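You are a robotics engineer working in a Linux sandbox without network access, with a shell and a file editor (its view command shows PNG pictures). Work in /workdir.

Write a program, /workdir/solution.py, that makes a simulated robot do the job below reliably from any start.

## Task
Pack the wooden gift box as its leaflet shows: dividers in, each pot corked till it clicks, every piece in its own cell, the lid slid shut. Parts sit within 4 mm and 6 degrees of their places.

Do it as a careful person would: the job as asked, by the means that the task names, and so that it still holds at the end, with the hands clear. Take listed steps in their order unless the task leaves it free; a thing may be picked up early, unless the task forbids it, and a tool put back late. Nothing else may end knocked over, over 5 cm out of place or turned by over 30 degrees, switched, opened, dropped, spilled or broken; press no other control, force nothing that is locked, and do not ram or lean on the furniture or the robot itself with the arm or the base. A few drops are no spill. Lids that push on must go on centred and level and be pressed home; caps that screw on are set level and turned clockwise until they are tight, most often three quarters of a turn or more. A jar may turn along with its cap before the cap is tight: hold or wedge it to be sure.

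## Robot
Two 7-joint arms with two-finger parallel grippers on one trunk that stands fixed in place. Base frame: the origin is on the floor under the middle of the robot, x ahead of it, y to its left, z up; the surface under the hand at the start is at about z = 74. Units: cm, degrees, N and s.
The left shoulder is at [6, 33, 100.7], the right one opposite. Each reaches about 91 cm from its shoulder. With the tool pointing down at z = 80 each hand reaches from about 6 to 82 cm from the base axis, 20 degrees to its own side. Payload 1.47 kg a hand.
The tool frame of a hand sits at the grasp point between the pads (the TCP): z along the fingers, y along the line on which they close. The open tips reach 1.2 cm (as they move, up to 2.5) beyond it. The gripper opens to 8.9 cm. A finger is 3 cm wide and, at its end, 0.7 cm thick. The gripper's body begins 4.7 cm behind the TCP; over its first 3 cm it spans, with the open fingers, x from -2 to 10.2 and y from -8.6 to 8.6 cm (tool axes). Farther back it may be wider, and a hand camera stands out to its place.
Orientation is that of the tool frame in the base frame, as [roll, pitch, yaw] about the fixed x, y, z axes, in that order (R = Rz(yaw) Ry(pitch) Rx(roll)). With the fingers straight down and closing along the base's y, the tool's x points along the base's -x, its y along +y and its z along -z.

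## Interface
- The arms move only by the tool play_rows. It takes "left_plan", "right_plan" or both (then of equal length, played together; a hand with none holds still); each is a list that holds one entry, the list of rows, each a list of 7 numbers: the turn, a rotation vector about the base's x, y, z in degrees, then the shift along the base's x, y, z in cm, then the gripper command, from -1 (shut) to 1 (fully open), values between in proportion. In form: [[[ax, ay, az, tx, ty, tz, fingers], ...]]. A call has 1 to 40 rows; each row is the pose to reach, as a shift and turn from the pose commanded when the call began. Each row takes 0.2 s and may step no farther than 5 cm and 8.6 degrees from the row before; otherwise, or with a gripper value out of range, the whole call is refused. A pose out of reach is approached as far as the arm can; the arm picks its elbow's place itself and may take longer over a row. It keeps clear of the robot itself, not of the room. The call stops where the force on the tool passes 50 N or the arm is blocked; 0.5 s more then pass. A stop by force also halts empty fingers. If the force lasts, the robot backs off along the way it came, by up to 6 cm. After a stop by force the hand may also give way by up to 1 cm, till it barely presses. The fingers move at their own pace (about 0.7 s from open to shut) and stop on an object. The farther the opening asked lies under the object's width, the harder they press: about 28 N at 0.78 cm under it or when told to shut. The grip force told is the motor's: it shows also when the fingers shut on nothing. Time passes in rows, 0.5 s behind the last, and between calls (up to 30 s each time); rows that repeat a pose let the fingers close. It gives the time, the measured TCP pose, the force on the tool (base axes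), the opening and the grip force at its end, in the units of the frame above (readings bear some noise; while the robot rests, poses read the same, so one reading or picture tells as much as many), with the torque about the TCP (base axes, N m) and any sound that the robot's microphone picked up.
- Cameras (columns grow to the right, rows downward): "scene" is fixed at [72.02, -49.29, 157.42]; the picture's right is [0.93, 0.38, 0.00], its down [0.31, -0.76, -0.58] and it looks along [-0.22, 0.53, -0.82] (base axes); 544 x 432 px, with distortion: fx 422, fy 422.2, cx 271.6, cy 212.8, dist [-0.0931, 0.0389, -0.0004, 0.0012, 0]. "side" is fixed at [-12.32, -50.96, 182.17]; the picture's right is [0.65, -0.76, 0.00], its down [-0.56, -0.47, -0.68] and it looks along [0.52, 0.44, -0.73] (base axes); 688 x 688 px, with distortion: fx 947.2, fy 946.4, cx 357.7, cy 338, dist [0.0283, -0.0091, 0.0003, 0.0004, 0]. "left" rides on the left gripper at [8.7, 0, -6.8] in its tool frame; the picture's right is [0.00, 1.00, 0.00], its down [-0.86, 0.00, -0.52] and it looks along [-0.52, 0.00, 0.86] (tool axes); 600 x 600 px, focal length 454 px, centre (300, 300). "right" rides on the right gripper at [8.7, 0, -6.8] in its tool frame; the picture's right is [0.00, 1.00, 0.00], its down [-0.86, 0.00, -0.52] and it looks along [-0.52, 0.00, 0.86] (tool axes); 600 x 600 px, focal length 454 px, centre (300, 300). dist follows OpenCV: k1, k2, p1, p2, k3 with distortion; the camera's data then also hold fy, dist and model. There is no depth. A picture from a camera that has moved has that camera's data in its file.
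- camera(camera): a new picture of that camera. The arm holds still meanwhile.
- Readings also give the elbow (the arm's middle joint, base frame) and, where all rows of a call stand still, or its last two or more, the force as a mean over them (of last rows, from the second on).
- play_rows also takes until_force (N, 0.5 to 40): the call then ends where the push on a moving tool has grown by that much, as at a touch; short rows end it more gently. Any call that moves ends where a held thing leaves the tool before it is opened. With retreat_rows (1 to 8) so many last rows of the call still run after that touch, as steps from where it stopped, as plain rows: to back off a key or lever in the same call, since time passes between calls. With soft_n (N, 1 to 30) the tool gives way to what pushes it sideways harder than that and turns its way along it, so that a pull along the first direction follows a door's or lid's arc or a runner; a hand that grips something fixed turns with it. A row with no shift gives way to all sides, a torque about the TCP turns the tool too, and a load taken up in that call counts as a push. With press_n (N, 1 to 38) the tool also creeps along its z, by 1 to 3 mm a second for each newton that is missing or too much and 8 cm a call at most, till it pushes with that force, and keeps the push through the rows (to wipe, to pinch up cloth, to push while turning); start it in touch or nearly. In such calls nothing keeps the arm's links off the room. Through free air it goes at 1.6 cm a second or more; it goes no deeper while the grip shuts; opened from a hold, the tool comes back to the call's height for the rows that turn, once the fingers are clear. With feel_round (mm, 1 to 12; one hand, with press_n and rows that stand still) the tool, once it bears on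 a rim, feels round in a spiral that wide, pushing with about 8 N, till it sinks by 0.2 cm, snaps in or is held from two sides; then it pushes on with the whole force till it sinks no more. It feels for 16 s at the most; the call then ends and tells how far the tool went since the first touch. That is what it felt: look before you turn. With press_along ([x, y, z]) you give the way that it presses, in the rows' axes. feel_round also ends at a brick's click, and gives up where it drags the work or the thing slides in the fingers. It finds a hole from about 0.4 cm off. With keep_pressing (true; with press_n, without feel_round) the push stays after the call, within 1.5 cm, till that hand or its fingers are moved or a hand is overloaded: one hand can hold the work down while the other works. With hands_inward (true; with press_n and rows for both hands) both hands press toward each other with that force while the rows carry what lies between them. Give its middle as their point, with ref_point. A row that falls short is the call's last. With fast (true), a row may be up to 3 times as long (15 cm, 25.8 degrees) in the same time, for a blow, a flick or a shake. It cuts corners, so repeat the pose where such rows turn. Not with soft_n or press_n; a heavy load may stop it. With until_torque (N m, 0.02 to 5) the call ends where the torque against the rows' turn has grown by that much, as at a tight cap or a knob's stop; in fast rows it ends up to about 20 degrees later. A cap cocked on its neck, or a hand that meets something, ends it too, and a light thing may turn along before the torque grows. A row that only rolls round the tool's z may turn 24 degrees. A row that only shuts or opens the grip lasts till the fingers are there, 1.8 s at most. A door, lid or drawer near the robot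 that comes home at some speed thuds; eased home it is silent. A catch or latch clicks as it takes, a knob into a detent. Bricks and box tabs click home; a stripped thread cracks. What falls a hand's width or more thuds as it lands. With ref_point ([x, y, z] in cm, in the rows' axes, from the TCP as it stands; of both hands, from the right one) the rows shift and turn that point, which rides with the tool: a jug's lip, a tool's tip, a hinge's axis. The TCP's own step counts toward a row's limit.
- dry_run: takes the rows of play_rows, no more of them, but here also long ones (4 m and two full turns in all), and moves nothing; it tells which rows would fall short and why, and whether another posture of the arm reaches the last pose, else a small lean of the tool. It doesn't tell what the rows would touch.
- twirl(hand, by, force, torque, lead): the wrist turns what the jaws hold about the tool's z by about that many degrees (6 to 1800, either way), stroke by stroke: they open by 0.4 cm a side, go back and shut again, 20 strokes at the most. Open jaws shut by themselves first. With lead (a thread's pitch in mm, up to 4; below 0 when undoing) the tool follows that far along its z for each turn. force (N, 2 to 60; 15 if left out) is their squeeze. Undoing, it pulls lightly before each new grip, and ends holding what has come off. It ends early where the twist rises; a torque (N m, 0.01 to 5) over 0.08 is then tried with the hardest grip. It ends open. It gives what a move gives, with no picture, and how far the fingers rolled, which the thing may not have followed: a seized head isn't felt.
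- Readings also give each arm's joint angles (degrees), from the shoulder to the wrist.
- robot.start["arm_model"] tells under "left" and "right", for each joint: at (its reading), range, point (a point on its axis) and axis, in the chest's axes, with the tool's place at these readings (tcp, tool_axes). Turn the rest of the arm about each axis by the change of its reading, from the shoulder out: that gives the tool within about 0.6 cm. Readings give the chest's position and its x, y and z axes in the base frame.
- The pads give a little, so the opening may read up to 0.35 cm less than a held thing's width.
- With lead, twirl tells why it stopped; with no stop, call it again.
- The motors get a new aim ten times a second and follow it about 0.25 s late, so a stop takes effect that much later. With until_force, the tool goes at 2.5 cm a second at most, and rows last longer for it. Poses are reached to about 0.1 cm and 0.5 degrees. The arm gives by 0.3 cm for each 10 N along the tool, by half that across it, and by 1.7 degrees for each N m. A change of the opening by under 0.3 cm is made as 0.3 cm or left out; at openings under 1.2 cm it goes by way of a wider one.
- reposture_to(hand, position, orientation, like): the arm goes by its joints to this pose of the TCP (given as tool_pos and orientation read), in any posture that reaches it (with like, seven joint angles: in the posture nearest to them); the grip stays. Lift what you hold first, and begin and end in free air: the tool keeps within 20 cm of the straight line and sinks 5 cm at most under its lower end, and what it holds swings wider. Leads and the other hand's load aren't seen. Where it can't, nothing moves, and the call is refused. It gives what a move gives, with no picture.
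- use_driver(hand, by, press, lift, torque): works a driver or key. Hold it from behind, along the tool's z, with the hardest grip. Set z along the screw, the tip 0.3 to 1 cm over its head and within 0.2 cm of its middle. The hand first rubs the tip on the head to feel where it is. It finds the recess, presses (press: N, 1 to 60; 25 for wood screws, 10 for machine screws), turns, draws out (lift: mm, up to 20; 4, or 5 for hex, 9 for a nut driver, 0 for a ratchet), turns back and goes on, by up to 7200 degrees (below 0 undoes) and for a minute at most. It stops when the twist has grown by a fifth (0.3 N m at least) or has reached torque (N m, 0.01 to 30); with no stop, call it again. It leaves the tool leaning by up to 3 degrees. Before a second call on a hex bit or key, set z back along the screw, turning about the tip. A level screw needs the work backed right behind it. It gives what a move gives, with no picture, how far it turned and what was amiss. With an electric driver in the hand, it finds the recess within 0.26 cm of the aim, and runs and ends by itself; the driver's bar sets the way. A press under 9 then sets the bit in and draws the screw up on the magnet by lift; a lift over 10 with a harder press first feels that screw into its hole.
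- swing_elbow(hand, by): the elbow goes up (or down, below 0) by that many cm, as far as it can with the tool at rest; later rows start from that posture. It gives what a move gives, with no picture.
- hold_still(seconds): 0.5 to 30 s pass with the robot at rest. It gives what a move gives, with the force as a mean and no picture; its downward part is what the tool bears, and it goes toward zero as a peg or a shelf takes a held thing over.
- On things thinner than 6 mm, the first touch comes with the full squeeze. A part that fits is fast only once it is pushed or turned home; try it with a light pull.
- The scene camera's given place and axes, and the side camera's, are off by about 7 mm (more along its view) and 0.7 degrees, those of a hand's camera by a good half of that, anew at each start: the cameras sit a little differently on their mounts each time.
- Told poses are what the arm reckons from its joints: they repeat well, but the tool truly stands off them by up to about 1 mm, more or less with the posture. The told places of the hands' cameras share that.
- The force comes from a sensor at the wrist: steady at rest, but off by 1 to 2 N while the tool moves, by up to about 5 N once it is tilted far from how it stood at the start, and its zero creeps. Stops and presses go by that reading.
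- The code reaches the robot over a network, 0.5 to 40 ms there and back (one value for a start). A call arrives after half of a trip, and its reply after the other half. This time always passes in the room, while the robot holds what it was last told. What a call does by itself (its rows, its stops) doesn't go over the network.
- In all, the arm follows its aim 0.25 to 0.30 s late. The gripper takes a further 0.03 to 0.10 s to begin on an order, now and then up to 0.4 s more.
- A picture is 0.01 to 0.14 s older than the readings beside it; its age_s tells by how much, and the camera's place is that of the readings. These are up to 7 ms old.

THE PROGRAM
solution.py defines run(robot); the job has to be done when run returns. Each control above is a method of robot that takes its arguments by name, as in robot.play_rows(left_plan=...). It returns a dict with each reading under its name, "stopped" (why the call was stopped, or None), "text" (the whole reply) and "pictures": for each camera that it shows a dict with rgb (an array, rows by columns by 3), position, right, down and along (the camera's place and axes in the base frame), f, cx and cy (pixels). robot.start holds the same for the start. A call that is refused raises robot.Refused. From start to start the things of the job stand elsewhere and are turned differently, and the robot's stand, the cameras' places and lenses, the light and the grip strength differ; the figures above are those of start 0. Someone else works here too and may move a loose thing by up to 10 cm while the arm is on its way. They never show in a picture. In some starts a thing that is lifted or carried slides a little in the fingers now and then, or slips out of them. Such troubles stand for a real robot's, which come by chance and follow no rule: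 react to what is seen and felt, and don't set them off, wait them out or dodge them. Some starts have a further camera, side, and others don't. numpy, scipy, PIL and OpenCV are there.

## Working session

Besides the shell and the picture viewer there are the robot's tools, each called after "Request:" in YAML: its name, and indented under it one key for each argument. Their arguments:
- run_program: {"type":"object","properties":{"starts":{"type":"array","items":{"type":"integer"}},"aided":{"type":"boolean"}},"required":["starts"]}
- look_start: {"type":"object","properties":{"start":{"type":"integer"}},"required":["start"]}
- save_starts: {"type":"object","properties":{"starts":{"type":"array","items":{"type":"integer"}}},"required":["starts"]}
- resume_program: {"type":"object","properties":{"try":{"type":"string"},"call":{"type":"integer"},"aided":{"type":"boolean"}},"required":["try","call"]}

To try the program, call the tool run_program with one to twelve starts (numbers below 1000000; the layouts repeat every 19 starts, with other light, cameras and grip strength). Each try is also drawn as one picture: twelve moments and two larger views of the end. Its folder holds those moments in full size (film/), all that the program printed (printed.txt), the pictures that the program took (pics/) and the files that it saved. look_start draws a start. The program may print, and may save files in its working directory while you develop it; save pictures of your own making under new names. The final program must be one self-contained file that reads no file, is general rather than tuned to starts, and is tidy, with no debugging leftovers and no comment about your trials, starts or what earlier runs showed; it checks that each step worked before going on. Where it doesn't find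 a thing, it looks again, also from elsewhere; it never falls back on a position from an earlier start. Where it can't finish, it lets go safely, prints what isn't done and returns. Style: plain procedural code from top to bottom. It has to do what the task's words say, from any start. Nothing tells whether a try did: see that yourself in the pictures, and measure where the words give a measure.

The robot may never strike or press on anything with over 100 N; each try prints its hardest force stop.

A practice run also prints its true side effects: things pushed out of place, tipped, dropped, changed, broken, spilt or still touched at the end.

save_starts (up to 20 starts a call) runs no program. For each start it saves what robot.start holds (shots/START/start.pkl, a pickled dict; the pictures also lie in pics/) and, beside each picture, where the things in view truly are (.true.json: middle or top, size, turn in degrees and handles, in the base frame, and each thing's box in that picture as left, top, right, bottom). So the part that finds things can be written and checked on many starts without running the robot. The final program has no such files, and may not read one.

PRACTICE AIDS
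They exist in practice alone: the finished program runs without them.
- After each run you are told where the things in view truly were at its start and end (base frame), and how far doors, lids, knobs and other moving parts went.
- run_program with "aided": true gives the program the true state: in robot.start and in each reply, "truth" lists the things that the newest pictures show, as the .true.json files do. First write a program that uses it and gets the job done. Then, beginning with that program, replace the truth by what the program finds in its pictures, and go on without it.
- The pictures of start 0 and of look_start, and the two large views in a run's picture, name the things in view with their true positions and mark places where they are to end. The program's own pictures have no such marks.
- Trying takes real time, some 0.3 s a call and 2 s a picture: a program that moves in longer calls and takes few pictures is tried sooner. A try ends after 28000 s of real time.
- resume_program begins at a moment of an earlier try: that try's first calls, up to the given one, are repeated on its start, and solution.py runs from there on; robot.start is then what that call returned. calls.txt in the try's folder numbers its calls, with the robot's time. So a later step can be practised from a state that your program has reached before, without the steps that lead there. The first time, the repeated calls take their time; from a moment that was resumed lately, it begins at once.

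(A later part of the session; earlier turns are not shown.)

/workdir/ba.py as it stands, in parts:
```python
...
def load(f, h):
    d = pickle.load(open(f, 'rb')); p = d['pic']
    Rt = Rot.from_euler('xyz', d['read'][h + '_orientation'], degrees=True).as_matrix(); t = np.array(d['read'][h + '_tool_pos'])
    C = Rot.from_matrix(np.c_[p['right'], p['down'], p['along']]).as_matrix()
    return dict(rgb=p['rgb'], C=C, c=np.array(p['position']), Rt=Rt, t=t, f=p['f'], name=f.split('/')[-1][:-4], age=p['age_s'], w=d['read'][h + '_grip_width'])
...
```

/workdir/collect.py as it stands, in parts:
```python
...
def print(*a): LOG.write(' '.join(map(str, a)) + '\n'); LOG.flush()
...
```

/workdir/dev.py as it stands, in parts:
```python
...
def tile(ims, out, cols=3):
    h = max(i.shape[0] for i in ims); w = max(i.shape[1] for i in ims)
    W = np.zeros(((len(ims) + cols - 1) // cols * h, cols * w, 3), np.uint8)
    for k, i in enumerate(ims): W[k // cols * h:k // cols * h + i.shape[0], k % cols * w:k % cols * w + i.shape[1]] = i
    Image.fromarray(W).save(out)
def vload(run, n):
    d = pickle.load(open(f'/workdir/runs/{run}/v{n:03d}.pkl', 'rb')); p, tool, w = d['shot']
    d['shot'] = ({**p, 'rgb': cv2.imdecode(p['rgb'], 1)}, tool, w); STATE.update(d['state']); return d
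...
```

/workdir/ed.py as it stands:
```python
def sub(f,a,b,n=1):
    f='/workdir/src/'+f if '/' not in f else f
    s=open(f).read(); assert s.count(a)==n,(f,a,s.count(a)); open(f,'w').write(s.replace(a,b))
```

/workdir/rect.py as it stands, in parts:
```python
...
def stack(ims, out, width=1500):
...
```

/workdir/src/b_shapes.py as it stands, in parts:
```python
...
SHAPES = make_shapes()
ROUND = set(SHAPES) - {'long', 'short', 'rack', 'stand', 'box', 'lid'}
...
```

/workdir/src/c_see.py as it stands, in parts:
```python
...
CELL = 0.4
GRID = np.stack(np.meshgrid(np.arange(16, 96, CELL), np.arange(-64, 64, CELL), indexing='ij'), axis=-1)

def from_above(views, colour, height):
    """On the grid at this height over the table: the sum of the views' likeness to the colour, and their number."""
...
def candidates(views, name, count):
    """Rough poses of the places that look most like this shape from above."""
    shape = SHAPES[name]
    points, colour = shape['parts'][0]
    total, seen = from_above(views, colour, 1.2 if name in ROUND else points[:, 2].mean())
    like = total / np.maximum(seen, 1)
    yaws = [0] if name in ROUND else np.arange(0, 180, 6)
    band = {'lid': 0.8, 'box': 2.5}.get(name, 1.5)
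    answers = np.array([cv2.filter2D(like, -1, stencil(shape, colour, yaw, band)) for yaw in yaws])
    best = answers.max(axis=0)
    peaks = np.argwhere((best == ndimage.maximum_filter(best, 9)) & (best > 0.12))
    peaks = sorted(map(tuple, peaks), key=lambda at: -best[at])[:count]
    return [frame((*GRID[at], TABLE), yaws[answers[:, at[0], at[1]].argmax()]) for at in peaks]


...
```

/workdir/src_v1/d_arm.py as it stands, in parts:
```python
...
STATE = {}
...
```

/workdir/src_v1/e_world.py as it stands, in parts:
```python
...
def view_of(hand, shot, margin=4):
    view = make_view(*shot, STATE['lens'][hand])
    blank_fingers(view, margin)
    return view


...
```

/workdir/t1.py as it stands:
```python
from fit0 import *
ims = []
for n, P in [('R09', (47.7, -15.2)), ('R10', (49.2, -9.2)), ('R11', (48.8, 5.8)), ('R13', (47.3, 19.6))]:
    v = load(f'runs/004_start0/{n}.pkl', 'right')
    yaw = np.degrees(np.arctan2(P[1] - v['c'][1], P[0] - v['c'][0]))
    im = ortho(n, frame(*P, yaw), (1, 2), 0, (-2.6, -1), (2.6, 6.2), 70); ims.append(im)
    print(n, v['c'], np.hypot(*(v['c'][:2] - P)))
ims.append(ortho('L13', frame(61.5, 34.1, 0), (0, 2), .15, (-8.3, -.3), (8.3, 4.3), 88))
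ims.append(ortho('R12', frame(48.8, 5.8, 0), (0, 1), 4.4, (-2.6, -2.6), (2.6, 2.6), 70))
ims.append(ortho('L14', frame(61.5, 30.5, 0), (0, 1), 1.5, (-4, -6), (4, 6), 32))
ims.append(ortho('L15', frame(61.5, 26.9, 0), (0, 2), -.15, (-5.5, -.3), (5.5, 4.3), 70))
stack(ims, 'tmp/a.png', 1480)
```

```bash
cd /workdir && cat src/f_hand.py src/g_job.py
```

```text
# ---------------------------------------------------------------- taking, carrying and setting down

def kind_of(name):
    return STATE['things'][name]['shape'].split()[-1]


def grips(name, leans=(0,)):
    """The ways to hold a thing: tool poses in its own axes, each with the width between the fingers."""
    kind = kind_of(name)
    tips, width = GRIPS[kind]
    places = {'long': [(0, 0)], 'short': [(2.4, 0), (-2.4, 0)], 'lid': [(HANDLE, 0)], 'box': [(0, 5.6), (0, -5.6)]}
    yaws = (90, 270) if kind == 'lid' else (0, 180) if kind in places else range(0, 360, 10)
    ways = [(place, yaw, width) for place in places.get(kind, [(0, 0)]) for yaw in yaws]
    if kind == 'lid' and len(leans) > 1:
        ways += [((HANDLE, 0), yaw, 5.0) for yaw in (0, 180)]
    found = []
    for (place, yaw, width), lean in itertools.product(ways, leans):
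        lowest = tips if not lean else max(0.3, tips - 0.7) + 1.45 * np.sin(np.radians(abs(lean)))
        found.append((pointing_down((*place, lowest), yaw, lean) @ frame((0, 0, -tip(width))), width))
    return found


def rank(hand, tool, width, maps):
    """How good it is to bring the opened hand to this pose; below 0 it is out of reach or touches something."""
    if not reaches(hand, tool):
        return -np.inf
    lean = np.degrees(np.arccos(min(1.0, -tool[2, 2])))
    ease = min(abs(wrap(wrist_roll(hand, tool))), 100) / 300 + min(slack(hand, tool), 8) / 24
    return room(maps, apply(tool, hand_points(width + 2))) * (1 - lean / 50) + 0.1 * ease


def best_grip(hand, name, ways=None, maps=None):
    """The best of the ways to hold the thing where it is, as (rank, tool pose in its axes, width)."""
    maps = obstacles(name) if maps is None else maps
    ranked = [(rank(hand, pose_of(name) @ grip, width, maps), grip, width)
              for grip, width in (grips(name) if ways is None else ways)]
    return max(ranked, key=lambda entry: entry[0], default=(-np.inf, None, None))


def travel(hand, target):
    """Up as far as the way needs, across, and down to the target."""
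    start, load = tool_pose(hand), STATE['load']
    if not load and (distance(start, target) > 12 or len(line(hand, start, target)) > 8):
        park(other(hand))
        swing_to(hand, raised(target, HIGH))
        return go(hand, target)
    points = hand_points(width_of(hand))
    if load:
        points = np.vstack([points, apply(inverse(load['grip']), body_points(shape_of(load['name'])))])
    maps, plans = obstacles(load and load['name'])[3:4], []
    middle = (start[:3, 3] + target[:3, 3]) / 2
    for pull in (0, 8, 16):
        inward = from_shoulder(hand, middle) * pull / np.linalg.norm(from_shoulder(hand, middle))
        stops = [start, *(shifted(pose, (*(middle[:2] - inward - pose[:2, 3]), 0)) for pose in (start, target) if pull),
                 target]
        way = [pose for a, b in zip(stops, stops[1:]) for pose in line(hand, a, b, 1.0)]
        height = max(start[2, 3], target[2, 3], *(pose[2, 3] + overlap(maps, apply(pose, points)).max() for pose in way))
        if all(slack(hand, raised(pose, height)) > -1.2 for pose in way):
            plans.append((height + pull / 4, height, stops))
    if not plans:
        raise Trouble(f'there is no free way for the {hand} hand')
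    _, height, stops = min(plans, key=lambda plan: plan[0])
    stops = [start] + [raised(pose, height) for pose in stops]
    stride = 2.0 if load else 4.0
    if play(hand, [pose for a, b in zip(stops, stops[1:]) for pose in line(hand, a, b, stride)]):
        raise Trouble(f'the {hand} hand was stopped on its way')
    go(hand, target, stride)


def freedom_of(name, span):
    return on_table(span, 0 if STATE['things'][name]['shape'] in ROUND else 3 * span)


def check_place(hand, name, span=1.2, least=0.42):
    """Look at a thing from where the hand is, and note its pose. Returns by how much that has changed."""
    view, load, old = look(hand), STATE['load'], pose_of(name)
    if load and load['name'] != name:
        blank_load(view)
    pose, score = fit([view], shape_of(name), old, freedom_of(name, span))
    if score < least:
        raise Trouble(f'the {name} is not where it was')
    STATE['things'][name]['pose'] = pose
    step = step_between(old, pose)
    return np.linalg.norm(step[3:]) + abs(step[2]) / 8


def blank_load(view):
    load = STATE['load']
    pose = view['tool'] @ inverse(load['grip'])
    if load['name'] == 'lid':
        for xs, ys in (((-8.4, -7.5), (-5.5, 5.5)), ((5.9, 8.4), (-5.5, 5.5)),
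                       ((-8.4, 8.4), (4.5, 5.5)), ((-8.4, 8.4), (-5.5, -4.5))):
            blank(view, apply(pose, block(xs, ys, (0, 0.35))), 3)
        blank(view, apply(pose, SHAPES['lid']['parts'][1][0]))
    else:
        blank_shape(view, shape_of(load['name']), pose, 10)


def hover_over(hand, name, pose_for, least=0.42):
    """Go to the pose that belongs to the thing's pose, and follow the thing until it is seen to stay put."""
    for _ in range(5):
        travel(hand, pose_for(pose_of(name)))
        if check_place(hand, name, least=least) < 0.35:
            return
    raise Trouble(f'the {name} does not stay put')


def take(hand, name, grip, width):
    """Look at the thing, grip it in the given way, and note how it sits in the hand."""
    park(other(hand))
    kind, top = kind_of(name), bounds(shape_of(name))[1][2]
    back = frame((0, 0, -(top - grip[2, 3] + tip(width) + (3.0 if kind in ('lid', 'box') else 2.2))))
    rise(hand, pose_of(name)[2, 3] + top + 4)
    set_fingers(hand, min(OPEN, width + 2))
    if kind in LENGTH:
        views = []
        for side in (5, -5):
            travel(hand, raised(pose_of(name) @ grip @ frame((0, side, 0)), HIGH))
            views.append(look(hand))
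        pose, score = fit(views, shape_of(name), pose_of(name), on_table(0.6, 2))
        if score < 0.4:
            raise Trouble(f'the {name} is not in its stand')
        STATE['things'][name]['pose'] = pose
    else:
        hover_over(hand, name, lambda pose: pose @ grip @ back)
    go(hand, pose_of(name) @ grip @ back)
    if feel(hand, pose_of(name) @ grip, stride=0.5) > 0.4:
        raise Trouble(f'the fingers met something on the way down to the {name}')
    if name in STATE['things'] and STATE['things'][name]['shape'] in ROUND and check_place(hand, name, 0.8, 0.3) > 0.5:
        raise Trouble(f'the {name} is not between the fingers')
    set_fingers(hand, 0)
    if abs(width_of(hand) - width) > min(0.35, width / 2):
        raise Trouble(f'the fingers did not close on the {name}')
    seat = inverse(tool_pose(hand)) @ pose_of(name)
    planned = inverse(grip)
    seat[1, 3] = planned[1, 3]
    if STATE['things'][name]['shape'] not in ROUND:
        seat[:3, :3] = planned[:3, :3]
    STATE['load'] = {'hand': hand, 'name': name, 'grip': inverse(seat), 'width': width_of(hand)}


def holding_at(pose):
    """The tool pose that puts the held thing at this pose."""
    return pose @ STATE['load']['grip']


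def load_pose():
    return tool_pose(STATE['load']['hand']) @ inverse(STATE['load']['grip'])


def let_go(hand, by=1.6):
    """Open the fingers by so much and draw them straight back."""
    load, pose = STATE['load'], tool_pose(hand)
    STATE['things'][load['name']]['pose'] = load_pose()
    STATE['load'] = None
    set_fingers(hand, min(OPEN, load['width'] + by))
    play(hand, line(hand, pose, pose @ frame((0, 0, -5.5)), 1.5))


def set_down(hand, pose):
    """Carry the held thing to this pose on the table and leave it there."""
    name = STATE['load']['name']
    travel(hand, holding_at(shifted(pose, 1.3 * UP)))
    if feel(hand, holding_at(shifted(pose, -0.3 * UP)), 8 if name == 'box' else 5, 0.2) > 1.3:
        raise Trouble(f'the {name} met something before it reached the table')
    let_go(hand)
    STATE['things'][name]['pose'] = pose


def shift_thing(name, suits, margin):
    """Move a thing, with whichever hand reaches it, to the nearest free place that suits."""
    maps, source = obstacles(name), pose_of(name)
    is_round = STATE['things'][name]['shape'] in ROUND
    ways = [(rank(hand, source @ grip, width, maps), hand, grip, width)
            for hand in SIDE for grip, width in grips(name, (0,) if name == 'box' else (0, -18, -32))]
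    ways = sorted((way for way in ways if way[0] > -np.inf), key=lambda way: -way[0])
    ways = [way for way in ways if way[0] > min(ways[0][0] - 1, 1)]
    for pose in free_places(name, [heading(source[:3, 0])] if is_round else range(0, 360, 15), margin) if ways else ():
        if suits(pose):
            for _, hand, grip, width in ways:
                if rank(hand, pose @ grip, width, maps) > 1:
                    take(hand, name, grip, width)
                    return set_down(hand, pose)
    raise Trouble(f'there is no way to move the {name} to a better place')


def bring_near(name, hand, ways=None):
    """See to it that this hand can take the thing in one of the ways. Returns the best way."""
    ways = grips(name) if ways is None else ways
    if best_grip(hand, name, ways)[0] == -np.inf:
        maps = obstacles(name)
        shift_thing(name, lambda pose: any(reaches(hand, pose @ grip, 3) and rank(hand, pose @ grip, width, maps) > 2
                                           for grip, width in ways[::1 + len(ways) // 10]), 2.0)
    return best_grip(hand, name, ways)[1:]


# ---------------------------------------------------------------- the job

def divider_ways(hand, name, box, spare=0.0):
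    """The ways to hold a divider with which this hand can also set it into the box, each with its pose there."""
    x, yaw = DIVIDERS[name]
    return [(grip, width, seat) for grip, width in grips(name) for flip in (0, 180)
            for seat in [frame((x, 0, BOX_FLOOR), yaw + flip)]
            if reaches(hand, pose_of(name) @ grip)
            and all(reaches(hand, box @ seat @ frame(yaw=turn) @ grip, spare) for turn in (0, 22))]


def cell_poses(hand, name, box, spare=0.0):
    """Tool poses over a cell that this hand reaches, closing along the box; their height is still to be set."""
    x, y = CELLS[name]
    poses = [box @ pointing_down((x, y, 8), yaw) for yaw in (90, 270)]
    return [pose for pose in poses if reaches(hand, pose, spare)]


def lid_ways(hand, box, maps, spare=0.0):
    """The ways to hold the lid with which this hand can slide it in, with nothing in its way."""
    places = [box @ frame((x, 0, BOX_SILL)) for x in (LID_OUT + 1, LID_OUT / 2, LID_SHUT)]
    points = body_points(SHAPES['lid'])
    return [(grip, width) for grip, width in grips('lid')
            if all(reaches(hand, place @ grip, spare) for place in places)
            and all(room(maps, apply(place, np.vstack([points, apply(grip, hand_points(width))]))) > 3
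                    for place in places)]


def box_suits(box, maps, spare):
    """Whether all that is left to do can be done with the box at this pose."""
    todo = [name for name in (*CELLS, *DIVIDERS) if name not in STATE['packed']]
    return (all(any(cell_poses(hand, name, box, spare) for hand in SIDE) for name in todo if name in CELLS)
            and any(lid_ways(hand, box, maps, spare) for hand in SIDE)
            and all(any(divider_ways(hand, name, box, spare) for hand in SIDE) for name in todo if name in DIVIDERS))


def settle_box():
    """Move the box only if its cells are out of reach or the lid has no room to slide in."""
    maps = obstacles(*(name for name in STATE['things'] if name != 'stand'))
    pose_of('lid')
    if not box_suits(pose_of('box'), maps, 0.0):
        shift_thing('box', lambda box: box_suits(box, maps, 1.5), 1.2)
        hand = min(SIDE, key=lambda hand: distance(tool_pose(hand), pose_of('box')))
        check_box(hand)


def check_box(hand):
    """Measure the box from above with an empty hand."""
    views = [view_of(hand, shot) for shot in tour(hand, poses_round(hand, pose_of('box')[:3, 3], 21)[1:3])]
    pose, score = fit(views, SHAPES['box'], pose_of('box'), on_table(1.5, 6))
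    if score < 0.55:
        raise Trouble('the box is not where it was')
    put('box', 'box', pose)
    return views


def pack(name):
    STATE['packed'].append(name)
    del STATE['things'][name]


def fit_divider(name):
    """Lower a divider into the box at a slant, square it up over the ribs, and push it to the floor."""
    maps = obstacles(name)
    ways = [(rank(hand, pose_of(name) @ grip, width, maps) + min(slack(hand, pose_of('box') @ seat @ grip), 6) / 6
             - len(line(hand, pose_of(name) @ grip, pose_of('box') @ seat @ grip)) / 50, hand, grip, width, seat)
            for hand in SIDE for grip, width, seat in divider_ways(hand, name, pose_of('box'))]
    if not ways:
        raise Trouble(f'no hand can bring the {name} to the box')
    _, hand, grip, width, seat = max(ways, key=lambda way: way[0])
    take(hand, name, grip, width)

    def at(box, height, slant):
        return holding_at(box @ seat @ frame((0, 0, height - BOX_FLOOR), slant))
    play(hand, line(hand, tool_pose(hand), shifted(tool_pose(hand), 2.5 * UP), 0.8))
    hover_over(hand, 'box', lambda box: at(box, BOX_TOP + 1.5, 22), 0.5)
    box = pose_of('box')
    go(hand, at(box, BOX_TOP + 1.5, 22))
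    over_ribs = 4.1 if kind_of(name) == 'long' else 4.8
    if feel(hand, at(box, over_ribs, 22), 4) > 0.3:
        raise Trouble(f'the {name} met the rim of the box')
    go(hand, at(box, over_ribs, 0), 0.5)
    if feel(hand, at(box, BOX_FLOOR - 0.35, 0), 10, 0.25) > 1.1:
        raise Trouble(f'the {name} did not slide into its slots')
    let_go(hand, 1.2)
    pack(name)


def cork(name):
    """Set a cork into the pot where it stands, then press it with shut fingers until it clicks."""
    corks = [other_name for other_name in STATE['things'] if other_name.startswith('cork')]
    if not corks:
        raise Trouble('no cork was found')
    mouth = [(pointing_down((0, 0, 6.7), yaw), 2.74) for yaw in range(0, 360, 10)]
    hands = [hand for hand in SIDE if best_grip(hand, name, mouth)[0] > -np.inf]
    if not hands:
        hands = [min(SIDE, key=lambda hand: np.linalg.norm(from_shoulder(hand, pose_of(name)[:3, 3])))]
        bring_near(name, hands[0], mouth)

    def merit(choice):
        hand, which = choice
        return (np.clip(best_grip(hand, which)[0], -6, 3) + bool(cell_poses(hand, name, pose_of('box'))) / 2
                - distance(pose_of(which), pose_of(name)) / 15)
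    hand, which = max(itertools.product(hands, corks), key=merit)
    take(hand, which, *bring_near(which, hand))
    over = best_grip(hand, name, mouth, obstacles(name, which))[1]
    spin = frame(yaw=heading(over[:3, 1]) - heading(STATE['load']['grip'][:3, 1]))

    def at(pot, height):
        return holding_at(pot @ frame((0, 0, height)) @ spin)
    hover_over(hand, name, lambda pot: at(pot, 7.0), 0.35)
    pot = pose_of(name)
    go(hand, at(pot, 5.5))
    STATE['heard'] = ''
    left = feel(hand, at(pot, 3.3), 7, 0.2)
    if not 0.15 < left < 1.5:
        raise Trouble(f'the cork did not enter the {name}')
    let_go(hand)
    del STATE['things'][which]
    put(name, name.replace(' pot', ' corked'), pot)
    STATE['corked'].append(name)
    press_cork(hand, name, over)


def press_cork(hand, name, over):
    """Press on the cork's top with shut fingers."""
    set_fingers(hand, 0)
    check_place(hand, name, 0.8, 0.3)
    on_top = pose_of(name) @ frame((0, 0, 5.85 + tip(0) - over[2, 3])) @ over
    go(hand, shifted(on_top, 1.2 * UP))
    feel(hand, shifted(on_top, -0.4 * UP), 5, 0.15)
    for force in (20, 30, 38):
        if 'snap' not in STATE['heard']:
            play(hand, [tool_pose(hand)] * 8, press_n=force)
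    if 'snap' not in STATE['heard']:
        raise Trouble(f'the cork of the {name} did not click')
    STATE['clicked'].append(name)
    go(hand, shifted(on_top, 2.5 * UP))


def fit_piece(name):
    """Cork it if it is a pot, and stand it in its cell."""
    pose_of(name)
    if name.endswith('pot') and name not in STATE['corked']:
        cork(name)
    hands = [hand for hand in SIDE if cell_poses(hand, name, pose_of('box'))]
    if not hands:
        raise Trouble(f'no hand reaches the cell of the {name}')
    hand = max(hands, key=lambda hand: min(best_grip(hand, name)[0], 3) - distance(tool_pose(hand), pose_of(name)) / 50)
    take(hand, name, *bring_near(name, hand))
    maps = obstacles(name, 'box')
    over = max(cell_poses(hand, name, pose_of('box')),
               key=lambda pose: min(rank(hand, pose, 2.7, maps), 4) - len(line(hand, tool_pose(hand), pose)) / 50)
    spin = frame(yaw=heading((inverse(pose_of('box')) @ over)[:3, 1]) - heading(STATE['load']['grip'][:3, 1]))

    def at(box, height):
        return holding_at(box @ frame((*CELLS[name], height)) @ spin)
    hover_over(hand, 'box', lambda box: at(box, BOX_TOP + 1.3), 0.5)
    box = pose_of('box')
    go(hand, at(box, BOX_TOP + 1.3))
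    left = feel(hand, at(box, BOX_FLOOR + 1.6), 5, 0.5)
    if left > 0.3 or feel(hand, at(box, BOX_FLOOR - 0.15), 4, 0.2) > 1.3:
        raise Trouble(f'the {name} did not go down into its cell')
    let_go(hand, 0.5)
    pack(name)


def fit_lid():
    """Lay the lid's far edge on the sill and slide it home."""
    maps = obstacles('box', 'lid')
    ways = {hand: lid_ways(hand, pose_of('box'), maps) for hand in SIDE}
    if not any(ways.values()):
        raise Trouble('the lid has no room to slide in')
    hand = max((hand for hand in SIDE if ways[hand]), key=lambda hand: best_grip(hand, 'lid', ways[hand])[0])
    take(hand, 'lid', *bring_near('lid', hand, ways[hand]))

    def at(box, x, height, dip=0.0):
        return holding_at(box @ frame((x + HANDLE, 0, height), pitch=-dip) @ frame((-HANDLE, 0, 0)))
    hover_over(hand, 'box', lambda box: at(box, 2, BOX_TOP + 2), 0.45)
    box, load, view = pose_of('box'), STATE['load'], look(hand)
    axes = np.kron(np.eye(2), box[:3, :3].T)
    seen = search([view], SHAPES['lid'], load_pose(), axes[[1, 4, 5]] * [[2], [0.3], [0.8]])
    seen, met = refine([view], SHAPES['lid'], seen, axes * [[2], [0.3], [0.3], [0.03], [0.2], [0.3]])
    load['grip'] = inverse(seen) @ view['tool']
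    go(hand, at(box, LID_OUT, BOX_TOP + 1.2, 1), 2.0)
    go(hand, at(box, LID_OUT, BOX_SILL + 0.18, 1), 0.5)
    feel(hand, at(box, LID_OUT - 3, BOX_SILL + 0.1, 0.5), 8, 0.2)
    feel(hand, at(box, LID_SHUT + 2, BOX_SILL + 0.03), 8, 0.5)
    feel(hand, at(box, LID_SHUT - 0.3, BOX_SILL + 0.03), 8, 0.2)
    let_go(hand)
    pack('lid')


def give_up_load():
    """Leave the hands empty and high: what is still held is set down on the nearest free place."""
    load = STATE['load']
    if load:
        hand, name = load['hand'], load['name']
        try:
            check_load(hand)
            rise(hand, tool_pose(hand)[2, 3] + 2)
            STATE['things'][name]['pose'] = load_pose()
            maps = obstacles(name)
            set_down(hand, next(pose for pose in free_places(name, [heading(load_pose()[:3, 0])], 2.0)
                                if rank(hand, holding_at(pose), load['width'], maps) > 1))
        except (Trouble, StopIteration):
            STATE['load'] = None
    for hand in SIDE:
        if tool_pose(hand)[2, 3] < HIGH - 0.5:
            set_fingers(hand, min(OPEN, max(STATE['opening'][hand], width_of(hand) + 0.5)))
            rise(hand)
        set_fingers(hand, OPEN)


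def run(robot):
    STATE.update(robot=robot, reply=robot.start, heard='', opening={'left': OPEN, 'right': OPEN}, lens={},
                 things={}, load=None, corked=[], clicked=[], packed=[])
    steps = [*DIVIDERS, *CELLS, 'lid']
    troubles = 0
    survey(calibrate_cameras())
    while troubles < 5 and len(STATE['packed']) < len(steps):
        name = next(name for name in steps if name not in STATE['packed'])
        try:
            settle_box()
            if name in DIVIDERS:
                fit_divider(name)
            elif name in CELLS:
                fit_piece(name)
            else:
                fit_lid()
        except (Trouble, robot.Refused) as trouble:
            print(f'Trying again: {trouble}.')
            troubles += 1
            give_up_load()
            survey(overview())
    for hand in SIDE:
        park(hand)
    left = [name for name in steps if name not in STATE['packed']]
    print('Not done: ' + ', '.join(left) + '.' if left else 'The box is packed and shut.')
```

```bash
cd /workdir && cat src/x_dev.py build.py dev.py ed.py lg.sh; cat tmp/t1.py
```

```text
# ======== development logging (not part of the final program)
import pickle, time, traceback, copy, builtins
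np.set_printoptions(precision=2, suppress=True, linewidth=250)
_LOG = open('log.txt', 'w'); _N = {'pic': 0, 'depth': 0, 'truth': []}
def _log(*a):
    _LOG.write(f"{STATE['reply']['time']:6.1f} " + '  ' * _N['depth'] + ' '.join(map(str, a)) + '\n'); _LOG.flush()
def _s(x):
    if isinstance(x, np.ndarray) and x.shape == (4, 4): return f"[{x[0,3]:.2f} {x[1,3]:.2f} {x[2,3]:.2f} y{heading(x[:3,1])-90:.1f} t{np.degrees(np.arccos(min(1,abs(x[2,2])))):.1f}]"
    if isinstance(x, (float, np.floating)): return f'{x:.2f}'
    if isinstance(x, tuple): return '(' + ' '.join(_s(k) for k in x) + ')'
    if isinstance(x, (str, int, bool)) or x is None: return str(x)
    if isinstance(x, list) and all(isinstance(k, str) for k in x): return str(x)
    return '.'
def _wrap(name, enter=True):
    f = globals()[name]
    def g(*a, **k):
        if enter: _log(name, *[_s(x) for x in a]); _N['depth'] += 1
        try: r = f(*a, **k)
        except Trouble as e:
            if not hasattr(e, 'logged'): _log('TROUBLE', e); e.logged = 1
            raise
        finally: _N['depth'] -= enter
        if not enter: _log(name, *[_s(x) for x in a], '->', _s(r))
        return r
    globals()[name] = g
for _n in DEV_ENTER: _wrap(_n)
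for _n in DEV_LEAVE: _wrap(_n, False)
_call = call
def call(control, **k):
    r = _call(control, **k); _N['calls'] = _N.get('calls', 0) + 1
    h = k.get('hand') or ('left' if 'left_plan' in k else 'right'); opt = {a: b for a, b in k.items() if a in ('until_force', 'press_n', 'soft_n')}
    _log('.', _N['calls'], control[:4], h[0], len(k[h + '_plan'][0]) if h + '_plan' in k else '', opt or '', _s(tool_pose(h)), 'w', width_of(h), 'F', r[h + '_wrist_force'], 'M', r[h + '_moment'], 'j', [round(r[h + '_joint angles'][i]) for i in (2, 4, 6)], (r['stopped'] or '')[:60], 'HEARD ' + str(r['heard']) if r.get('heard') else '')
    return r
def snap(hand):
    r = STATE['robot'].camera(camera=hand); _N['calls'] = _N.get('calls', 0) + 1
    shot = r['pictures'][hand], tool_pose(hand), width_of(hand); _N['pic'] += 1; _N['truth'] = r.get('truth') or []
    pickle.dump({'hand': hand, 'shot': ({**shot[0], 'rgb': cv2.imencode('.png', shot[0]['rgb'])[1]}, *shot[1:]), 'truth': _N['truth'], 'state': {k: v for k, v in STATE.items() if k not in ('robot', 'reply', 'clutter')}}, open(f"v{_N['pic']:03d}.pkl", 'wb'))
    _log('pic', _N['pic'], hand)
    if STATE['load'] and _N['truth']:
        p = load_pose(); c = apply(p, np.mean(bounds(shape_of(STATE['load']['name'])), axis=0))
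        t = min(_N['truth'], key=lambda t: np.linalg.norm(t['centre'] - c))
        _log('HELD', t['name'], (t['centre'] - c) @ tool_pose(hand)[:3, :3], 'tilt', t.get('tilt'), 'yaw', round(wrap(t.get('yaw', 0) - heading(p[:3, 0])), 1))
    return shot
_fit = fit
def fit(views, shape, pose, freedom):
    r = _fit(views, shape, pose, freedom)
    if not _N.get('quiet'):
        name = [k for k in SHAPES if SHAPES[k] is shape]; c = apply(r[0], np.mean(bounds(shape), axis=0))
        t = min(_N['truth'], key=lambda t: np.linalg.norm(t['centre'] - c), default=None)
        _log('fit', name, _s(r), 'moved', step_between(pose, r[0])[2:], *(('err', c - t['centre'], round(wrap(heading(r[0][:3, 0]) - t.get('yaw', 0)), 1)) if t else ()))
    return r
_find = find
def find(views, name, *a):
    _N['quiet'] = 1; r = _find(views, name, *a); _N['quiet'] = 0
    _log('find', name, *[f'({p[0,3]:.1f} {p[1,3]:.1f} {heading(p[:3,0]):.0f}) {s:.2f}' for p, s in r[:6 if name == 'cork' else 2]])
    return r
_note_clutter = note_clutter
def note_clutter(views):
    _note_clutter(views); pickle.dump({k: v for k, v in STATE.items() if k != 'robot'}, open(f"s{_N['pic']:03d}.pkl", 'wb'))
_run = run
def run(robot):
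    t = time.process_time()
    try: _run(robot)
    except Exception: _log(traceback.format_exc()); print(traceback.format_exc()[-600:])
    _log('END cpu', time.process_time() - t)
    if robot.start.get('truth'): _verdict(robot)
def _verdict(robot):
    T = {}
    for cam in ('scene', 'side', 'left', 'right'):
        try: r = robot.camera(camera=cam)
        except Exception: continue
        for t in r.get('truth') or []: T[t['name'], tuple(t['centre'])] = t
    T = list(T.values()); pickle.dump(T, open('end.pkl', 'wb')); bad = []; worst = 0
    b = [t for t in T if t['name'] == 'gift box']
    if not b: return print('VERDICT box unseen')
    B = frame((*b[0]['centre'][:2], TABLE), b[0]['yaw'])
    want = [('long divider', 0, 0, 2.3, 0), ('short divider', 2.65, 0, 2.3, 90), ('short divider', -2.65, 0, 2.3, 90), ('sliding lid', 0.2, 0, 7.65, 0), ('brass burner', 0, -2.65, 3.4, None), ('match holder', 0, 2.65, 3.4, None)]
    for n, (x, y) in CELLS.items():
        if 'pot' in n: want += [(n, 5.3 * np.sign(x), y, 2.8, None), ('cork', 5.3 * np.sign(x), y, 5.4, None)]
    for n, x, y, z, yaw in want:
        c = [(apply(inverse(B), t['centre']) - (x, y, z), t) for t in T if t['name'] == n]
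        if not c: bad.append(n + ' unseen'); continue
        e, t = min(c, key=lambda c: np.linalg.norm(c[0])); worst = max(worst, np.linalg.norm(e))
        _log('end', n, e, t['tilt'])
        if np.linalg.norm(e) > 0.4 or abs(e[2]) > 0.16 or t['tilt'] > 3 or (yaw is not None and abs(wrap(2 * (t['yaw'] - b[0]['yaw'] - yaw))) > 8): bad.append(f"{n} {e} tilt {t['tilt']}")
    msg = f"VERDICT {'BAD ' + '; '.join(bad[:3]) + f' ({len(bad)})' if bad else 'ok'} worst {worst:.2f}"; _log(msg); print(msg)
import glob, sys, re
s = ''.join(open(f).read() for f in sorted(glob.glob('/workdir/src/[a-w]_*.py')))
s = re.sub(r'\n{4,}', '\n\n\n', s).rstrip() + '\n'
if 'final' not in sys.argv:
    have = lambda names: [n for n in names.split() if f'def {n}(' in s]
    s += f"\nDEV_ENTER = {have('take set_down shift_thing fit_divider fit_piece fit_lid cork press_cork let_go give_up_load survey travel check_box hover_over stand_up recover')}\nDEV_LEAVE = {have('calibrate feel note_things check_place')}\n" + open('/workdir/src/x_dev.py').read()
    for f in sys.argv[1:]: s += open(f).read()
compile(s, 'solution.py', 'exec'); open('/workdir/solution.py', 'w').write(s); print(len(s.splitlines()), 'lines')
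import glob, pickle, sys, time
from PIL import Image
for _f in sorted(glob.glob('/workdir/src/[a-w]_*.py')): exec(compile(open(_f).read(), _f, 'exec'))
np.set_printoptions(precision=2, suppress=True, linewidth=170)
RUNS = sorted(glob.glob('/workdir/runs/007*') + glob.glob('/workdir/runs/008*'))
def raw(run, h, n):
    d = pickle.load(open(f'{run}/{h[0].upper()}{n}.pkl', 'rb')); r = d['read']; o = r[h + '_orientation']
    return d['pic'], frame(r[h + '_tool_pos'], o[2], o[1], o[0]), r[h + '_grip_width'], d['truth']
def tpose(t): return frame((*t['centre'][:2], t['foot_top_z'][0]), t.get('yaw', 0))
def overlay(view, items, scale=1, crop=None):
    im = (255 * (view['rgb'] / 220).clip(0, 1) ** .7).astype(np.uint8); im[view['tint'][..., 3] < .5] //= 2
    im = cv2.resize(im, None, fx=scale, fy=scale, interpolation=cv2.INTER_CUBIC)
    for shape, pose, *c in items:
        s, n = edge_points(view, shape, pose)
        for p in (project(view, apply(pose, s)) + .5) * scale - .5:
            if abs(p).max() < 5000: cv2.circle(im, (int(p[0] * 16), int(p[1] * 16)), 16, c[0] if c else (0, 255, 255), -1, cv2.LINE_AA, 4)
    return im
def tile(ims, out, cols=3):
    h = max(i.shape[0] for i in ims); w = max(i.shape[1] for i in ims)
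    W = np.zeros(((len(ims) + cols - 1) // cols * h, cols * w, 3), np.uint8)
    for k, i in enumerate(ims): W[k // cols * h:k // cols * h + i.shape[0], k % cols * w:k % cols * w + i.shape[1]] = i
    Image.fromarray(W).save(out)
def vload(run, n):
    d = pickle.load(open(f'/workdir/runs/{run}/v{n:03d}.pkl', 'rb')); p, tool, w = d['shot']
    d['shot'] = ({**p, 'rgb': cv2.imdecode(p['rgb'], 1)}, tool, w); STATE.update(d['state']); return d
def vview(run, n, load=True):
    d = vload(run, n); v = view_of(d['hand'], d['shot'])
    if load and STATE['load'] and STATE['load']['hand'] == d['hand']: blank_load(v)
    return v
def sub(f,a,b,n=1):
    f='/workdir/src/'+f if '/' not in f else f
    s=open(f).read(); assert s.count(a)==n,(f,a,s.count(a)); open(f,'w').write(s.replace(a,b))
#!/bin/bash
# lg.sh RUN FROMREGEX NLINES [all]
f=/workdir/runs/$1/log.txt
if [ "$4" = all ]; then sed -n "/$2/,\$p" $f | head -$3 | sed -e 's/  */ /g' -e 's/ j \[[^]]*\]//' -e "s/{'until_force': \([0-9]*\)}/uf\1/" -e 's/, / /g' | cut -c1-200
else sed -n "/$2/,\$p" $f | grep -v -e ' \. [0-9]' -e travel -e hover_over -e check_place -e let_go | head -$3 | sed -e 's/  */ /g' | cut -c1-180; fi
exec(open('/workdir/dev.py').read())
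for s in range(1,13):
    run=f'010_start{s}'; S=pickle.load(open(sorted(glob.glob(f'runs/{run}/s*.pkl'))[0],'rb')); V=[]
    for n in range(1,17):
        d=vload(run,n); STATE['lens']=S['lens']; V.append(view_of(d['hand'],d['shot']))
    print(s,[(*p[:2,3].round(1).tolist(),round(heading(p[:3,0])),round(float(k),2)) for p,k in find(V,'rack',5)[:4]])
```

View /workdir/start0/pics/000_side.png

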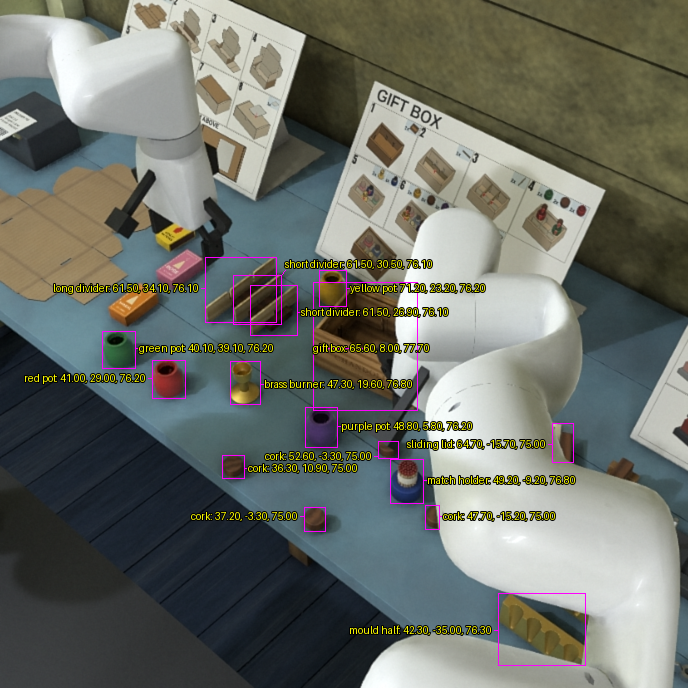

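```bash
cd /workdir && cat tmp/det.py tmp/map.py; ls runs/010_start1 | head -30; python3 - <<'E'
import json,glob
d=json.load(open(glob.glob('shots/0/pics/*side.true.json')[0]))
print(type(d))
for t in (d if isinstance(d,list) else d.get('things',d)): print(t)
E
```

```text
exec(open('dev.py').read())
C=pickle.load(open('tmp/cal.pkl','rb'))
NAMES={'box':'gift box','lid':'sliding lid','rack':'short divider','red pot':'red pot','green pot':'green pot','yellow pot':'yellow pot','purple pot':'purple pot','burner':'brass burner','match holder':'match holder','cork':'cork'}
for run in RUNS:
    V=[];TR=[];t0=time.time()
    for h in SIDE:
        for n in 's0 s1 s2 b0 b1 b2 b3'.split():
            d=raw(run,h,n); v=make_view(*d[:3],C[run,h][0]); blank_fingers(v,4); V.append(v); TR+=d[3]
    o=[]
    for name,tn in NAMES.items():
        T=[tpose(t) for t in TR if t['name']==tn]
        F=find(V,name,10 if name=='cork' else 3)
        e=[min(np.linalg.norm((p-t)[:2,3]) for t in T) for p,s in F]
        ok=[k<.5 and (name not in('box','lid') or abs(step_between(f[0],T[0])[2])<5) for k,f in zip(e,F)]
        good=[f[1] for f,k in zip(F,ok) if k]; bad=[f[1] for f,k in zip(F,ok) if not k]
        o.append(f"{name[:3]}{len(good) if name=='cork' else ''} {min(good,default=0)*100:.0f}/{max(bad,default=0)*100:.0f}" + ('' if ok and ok[0] else '!!'))
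    print(run[-7:],'  '.join(o),round(time.time()-t0,1))
exec(open('/workdir/dev.py').read())
def draw_map(S, extra=()):
    STATE.update(S); H = STATE['clutter']; F = footprints(STATE['things'])
    im = np.dstack([255 - F * 25, 255 - H.clip(0, 10) * 20 - F * 15, 255 - H.clip(0, 10) * 20]).clip(0, 255).astype(np.uint8)
    im = cv2.resize(im, None, fx=2, fy=2, interpolation=cv2.INTER_NEAREST)
    px = lambda p: tuple(int(round(v)) for v in ((np.asarray(p)[:2] - GRID[0, 0])[::-1] / CELL * 2))
    for h in SIDE: cv2.circle(im, px((6, 33 * SIDE[h])), int(69 / CELL * 2), (0, 160, 0))
    for n in ('box', 'lid'):
        if n in STATE['things']: cv2.arrowedLine(im, px(pose_of(n)[:3, 3]), px(apply(pose_of(n), (25 if n == 'box' else 8, 0, 0))), (255, 0, 0), 1, tipLength=.1)
    for p in extra: cv2.polylines(im, [np.array([px(q) for q in apply(p, [(-8.7, -6, 0), (8.7, -6, 0), (25, 0, 0), (8.7, 6, 0), (-8.7, 6, 0)])])], True, (255, 0, 255))
    im = im[::-1, ::-1].copy()
    for n in STATE['things']:
        x, y = px(pose_of(n)[:3, 3]); cv2.putText(im, n[0] if 'cork' not in n else n[-1], (im.shape[1] - x - 4, im.shape[0] - y + 3), 0, .4, (0, 0, 0))
    return im
if __name__ == '__main__' and len(sys.argv) > 1:
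    ims = []
    for r in sys.argv[1:]:
        im = draw_map(pickle.load(open(sorted(glob.glob(f'/workdir/runs/{r}/s*.pkl'))[0] if '/' not in r else f'/workdir/runs/{r}.pkl', 'rb'))); cv2.putText(im, r, (5, 15), 0, .5, (0, 0, 0)); ims.append(im)
    tile(ims, '/workdir/tmp/a.png', 3)
calls.txt
end.pkl
film
film.png
log.txt
pics
printed.txt
s016.pkl
solution.py
v001.pkl
v002.pkl
v003.pkl
v004.pkl
v005.pkl
v006.pkl
v007.pkl
v008.pkl
v009.pkl
v010.pkl
v011.pkl
v012.pkl
v013.pkl
v014.pkl
v015.pkl
v016.pkl
v017.pkl
v018.pkl
v019.pkl
v020.pkl
v021.pkl
<class 'dict'>
{'name': 'gift box', 'centre': [65.6, 8.0, 77.7], 'size': [17.4, 12.1, 7.5], 'yaw': -81.0, 'tilt': 0, 'foot_top_z': [74.0, 81.5], 'box': [313, 282, 417, 410]}
{'name': 'long divider', 'centre': [61.5, 34.1, 76.1], 'size': [15.5, 0.3, 3.4], 'yaw': 0.0, 'tilt': 0, 'foot_top_z': [74.4, 77.8], 'box': [205, 257, 276, 322]}
{'name': 'short divider', 'centre': [61.5, 30.5, 76.1], 'size': [10.2, 0.3, 3.4], 'yaw': 0.0, 'tilt': 0, 'foot_top_z': [74.4, 77.8], 'box': [233, 275, 281, 324]}
{'name': 'short divider', 'centre': [61.5, 26.9, 76.1], 'size': [10.2, 0.3, 3.4], 'yaw': 0.0, 'tilt': 0, 'foot_top_z': [74.4, 77.8], 'box': [250, 285, 297, 335]}
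{'name': 'red pot', 'centre': [41.0, 29.0, 76.2], 'size': [4.4, 4.4, 4.4], 'yaw': -111.0, 'tilt': 0, 'foot_top_z': [74.0, 78.4], 'box': [152, 360, 185, 398]}
{'name': 'green pot', 'centre': [40.1, 39.1, 76.2], 'size': [4.4, 4.4, 4.4], 'yaw': 76.0, 'tilt': 0, 'foot_top_z': [74.0, 78.4], 'box': [102, 331, 135, 368]}
{'name': 'purple pot', 'centre': [48.8, 5.8, 76.2], 'size': [4.4, 4.4, 4.4], 'yaw': -20.0, 'tilt': 0, 'foot_top_z': [74.0, 78.4], 'box': [305, 407, 337, 447]}
{'name': 'yellow pot', 'centre': [71.2, 23.2, 76.2], 'size': [4.4, 4.4, 4.4], 'yaw': -39.0, 'tilt': 0, 'foot_top_z': [74.0, 78.4], 'box': [319, 270, 346, 306]}
{'name': 'brass burner', 'centre': [47.3, 19.6, 76.8], 'size': [4.3, 4.3, 5.6], 'yaw': 104.0, 'tilt': 0, 'foot_top_z': [74.0, 79.6], 'box': [230, 361, 260, 404]}
{'name': 'match holder', 'centre': [49.2, -9.2, 76.8], 'size': [4.3, 4.3, 5.6], 'yaw': -80.0, 'tilt': 0, 'foot_top_z': [74.0, 79.6], 'box': [390, 459, 423, 503]}
{'name': 'sliding lid', 'centre': [64.7, -15.7, 75.0], 'size': [16.8, 11.0, 2.1], 'yaw': -63.0, 'tilt': 0, 'foot_top_z': [74.0, 76.1], 'box': [552, 423, 573, 462]}
{'name': 'cork', 'centre': [36.3, 10.9, 75.0], 'size': [2.8, 2.8, 2.1], 'yaw': 9.0, 'tilt': 0, 'foot_top_z': [74.0, 76.1], 'box': [222, 455, 244, 478]}
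{'name': 'cork', 'centre': [52.6, -3.3, 75.0], 'size': [2.8, 2.8, 2.1], 'yaw': -170.0, 'tilt': 0, 'foot_top_z': [74.0, 76.1], 'box': [378, 441, 398, 458]}
{'name': 'cork', 'centre': [47.7, -15.2, 75.0], 'size': [2.8, 2.8, 2.1], 'yaw': 53.0, 'tilt': 0, 'foot_top_z': [74.0, 76.1], 'box': [425, 505, 439, 529]}
{'name': 'cork', 'centre': [37.2, -3.3, 75.0], 'size': [2.8, 2.8, 2.1], 'yaw': 59.0, 'tilt': 0, 'foot_top_z': [74.0, 76.1], 'box': [304, 507, 325, 531]}
{'name': 'mould half', 'centre': [42.3, -35.0, 76.3], 'size': [11.2, 1.6, 4.6], 'yaw': -90.0, 'tilt': 0, 'foot_top_z': [74.0, 78.6], 'box': [498, 593, 585, 665]}
```

```bash
cd /workdir && diff src_v1/c_see.py src/c_see.py; diff src_v1/b_shapes.py src/b_shapes.py; diff src_v1/e_world.py src/e_world.py; diff src_v1/g_job.py src/g_job.py; cat > tmp/t2.py <<'E'
exec(open('/workdir/dev.py').read())
ims=[]
for s in range(1,13):
    run=f'010_start{s}'; S=pickle.load(open(sorted(glob.glob(f'runs/{run}/s*.pkl'))[0],'rb')); V=[]
    for n in range(1,17):
        d=vload(run,n); STATE['lens']=S['lens']; V.append(view_of(d['hand'],d['shot']))
    import json
    T=[t for t in json.load(open(glob.glob(f'shots/{s}/pics/*scene.true.json')[0]))['things'] if t['name']=='long divider'] if 0 else None
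    row=[]
    for col,h in (('wood',2.1),('wood',3.6),('cork',1.3)):
        t,c=from_above(V,col,h); row.append(t/np.maximum(c,1))
    im=(np.dstack(row)*255).astype(np.uint8)[60:170,140:280][::-1,::-1]
    ims.append(cv2.resize(im,None,fx=2,fy=2,interpolation=cv2.INTER_NEAREST))
tile(ims,'tmp/a.png',4)
E
python3 tmp/t2.py
```

```text
13,14d12
<     if colour == 'paper':
<         return ramp(red - 0.13, 0.06) * ramp(0.42 - np.hypot(red, blue), 0.1) * ramp(light + 0.3, 0.2)
244,245c242,243
<     yaws = [0] if name in ROUND else np.arange(0, 360 if name == 'rack' else 180, 6)
<     band = {'lid': 0.8, 'rack': 0.8, 'box': 2.5}.get(name, 1.5)
---
>     yaws = [0] if name in ROUND else np.arange(0, 180, 6)
>     band = {'lid': 0.8, 'box': 2.5}.get(name, 1.5)
274c272
<     flipped = {'box': [frame(yaw=180)], 'lid': [frame((-1.66, 0, 0), 180)]}.get(name, [])
---
>     flipped = {'box': [frame(yaw=180)], 'rack': [frame(yaw=180)], 'lid': [frame((-1.66, 0, 0), 180)]}.get(name, [])
37a38
>     stand = block((-2.6, 2.6), (-5.1, 5.1), (0, 1.3)), 'cork'
46,47c47,48
<         'rack': [divider_part('short', -3.6, 0.4), divider_part('short', 0, 0.4), divider_part('long', 3.6, 0.4)],
<         'stand': [(block((-2.6, 2.6), (-5.1, 5.1), (0, 1.3)), 'cork')],
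---
>         'stand': [stand],
>         'rack': [stand, *(divider_part(kind, y, 0.4) for kind, y in (('short', -3.6), ('short', 0), ('long', 3.6)))],
71c72
<          'long': (1.3, 0.3), 'short': (1.3, 0.3), 'lid': (0.5, 1.6), 'box': (5.0, 0.9)}
---
>          'long': (1.3, 0.3), 'short': (1.3, 0.3), 'lid': (0.5, 1.6), 'box': (6.3, 0.9)}
```

View /workdir/tmp/a.png

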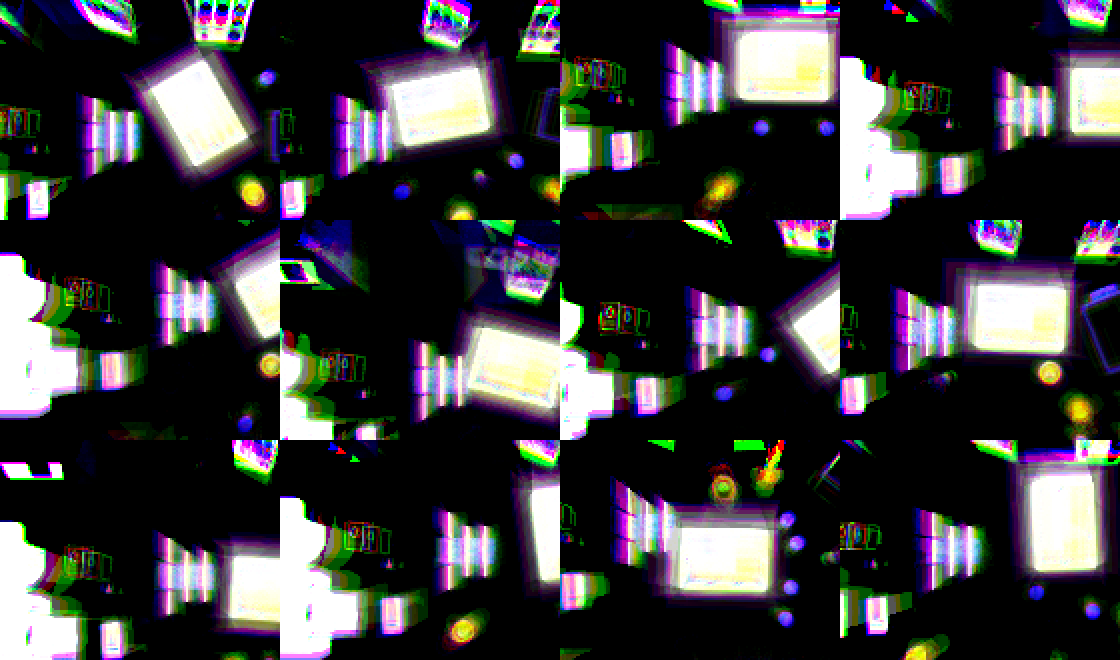

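```bash
cd /workdir && python3 - <<'E'
exec(open('ed.py').read())
sub('c_see.py',"""    points, colour = shape['parts'][0]
    total, seen = from_above(views, colour, 1.2 if name in ROUND else points[:, 2].mean())
    like = total / np.maximum(seen, 1)
    yaws = [0] if name in ROUND else np.arange(0, 180, 6)
    band = {'lid': 0.8, 'box': 2.5}.get(name, 1.5)
""","""    colour, height, band = PLAN_LOOK.get(name, (shape['parts'][0][1], 1.2, 1.5))
    total, seen = from_above(views, colour, height)
    like = total / np.maximum(seen, 1)
    yaws = [0] if name in ROUND else np.arange(0, 360 if name == 'rack' else 180, 6)
""")
sub('c_see.py',"""GRID = np.stack(""","""# What marks a large thing from above: a colour, its height, and the width of the band in which it shows.
PLAN_LOOK = {'box': ('wood', 3.5, 2.5), 'lid': ('cream', 0.33, 0.8), 'rack': ('wood', 2.1, 0.8)}
GRID = np.stack(""")
E
python3 tmp/t1.py; python3 -c "
exec(open('dev.py').read()); print(SHAPES['box']['parts'][0][0][:,2].mean())"
```

```text
1 [(56.5, 25.4, 0, 0.65), (56.5, 25.4, 180, 0.56), (83.5, 1.1, 166, 0.23), (82.7, 1.3, -14, 0.22)]
2 [(56.6, 30.5, 0, 0.6), (56.6, 30.5, 180, 0.48), (58.9, -32.8, -180, 0.28), (59.2, -32.8, 0, 0.28)]
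3 [(66.5, 20.5, 0, 0.66), (66.5, 20.5, 180, 0.5), (92.3, -5.2, -7, 0.26), (87.6, -1.0, 175, 0.19)]
4 [(61.5, 10.5, 0, 0.68), (61.6, 10.5, 180, 0.54), (85.8, -23.3, -16, 0.16), (85.9, -24.0, 160, 0.12)]
5 [(66.5, 10.5, 0, 0.7), (66.5, 10.5, 180, 0.56), (93.5, -21.0, -16, 0.25), (91.8, -23.6, -28, 0.23)]
6 [(51.5, 15.5, 0, 0.66), (51.5, 15.5, 180, 0.53), (35.0, -51.3, -90, 0.25), (69.2, -21.9, -88, 0.24)]
7 [(61.5, 15.5, 0, 0.67), (61.6, 15.5, 180, 0.53), (86.2, -3.7, 176, 0.23), (86.1, -3.8, -6, 0.18)]
8 [(61.5, 30.4, 0, 0.62), (61.5, 30.4, 180, 0.48), (61.5, 26.8, 180, 0.39), (61.6, 26.8, 0, 0.36)]
9 [(56.5, 10.5, 0, 0.68), (56.6, 10.5, 180, 0.54), (83.7, -28.4, 146, 0.21), (81.2, -24.1, -16, 0.21)]
10 [(61.5, 10.4, 0, 0.7), (61.6, 10.4, 180, 0.56), (84.1, -26.2, -22, 0.23), (85.8, -23.0, 158, 0.19)]
11 [(52.7, 62.2, -174, 0.23), (53.5, 63.1, 1, 0.17), (55.3, 63.1, -180, 0.11), (55.3, 63.1, -179, 0.11)]
12 [(61.6, 25.5, 0, 0.67), (61.6, 25.5, 180, 0.54), (88.2, 18.0, -112, 0.22), (88.2, 18.0, 68, 0.19)]
4.693333333333334
```

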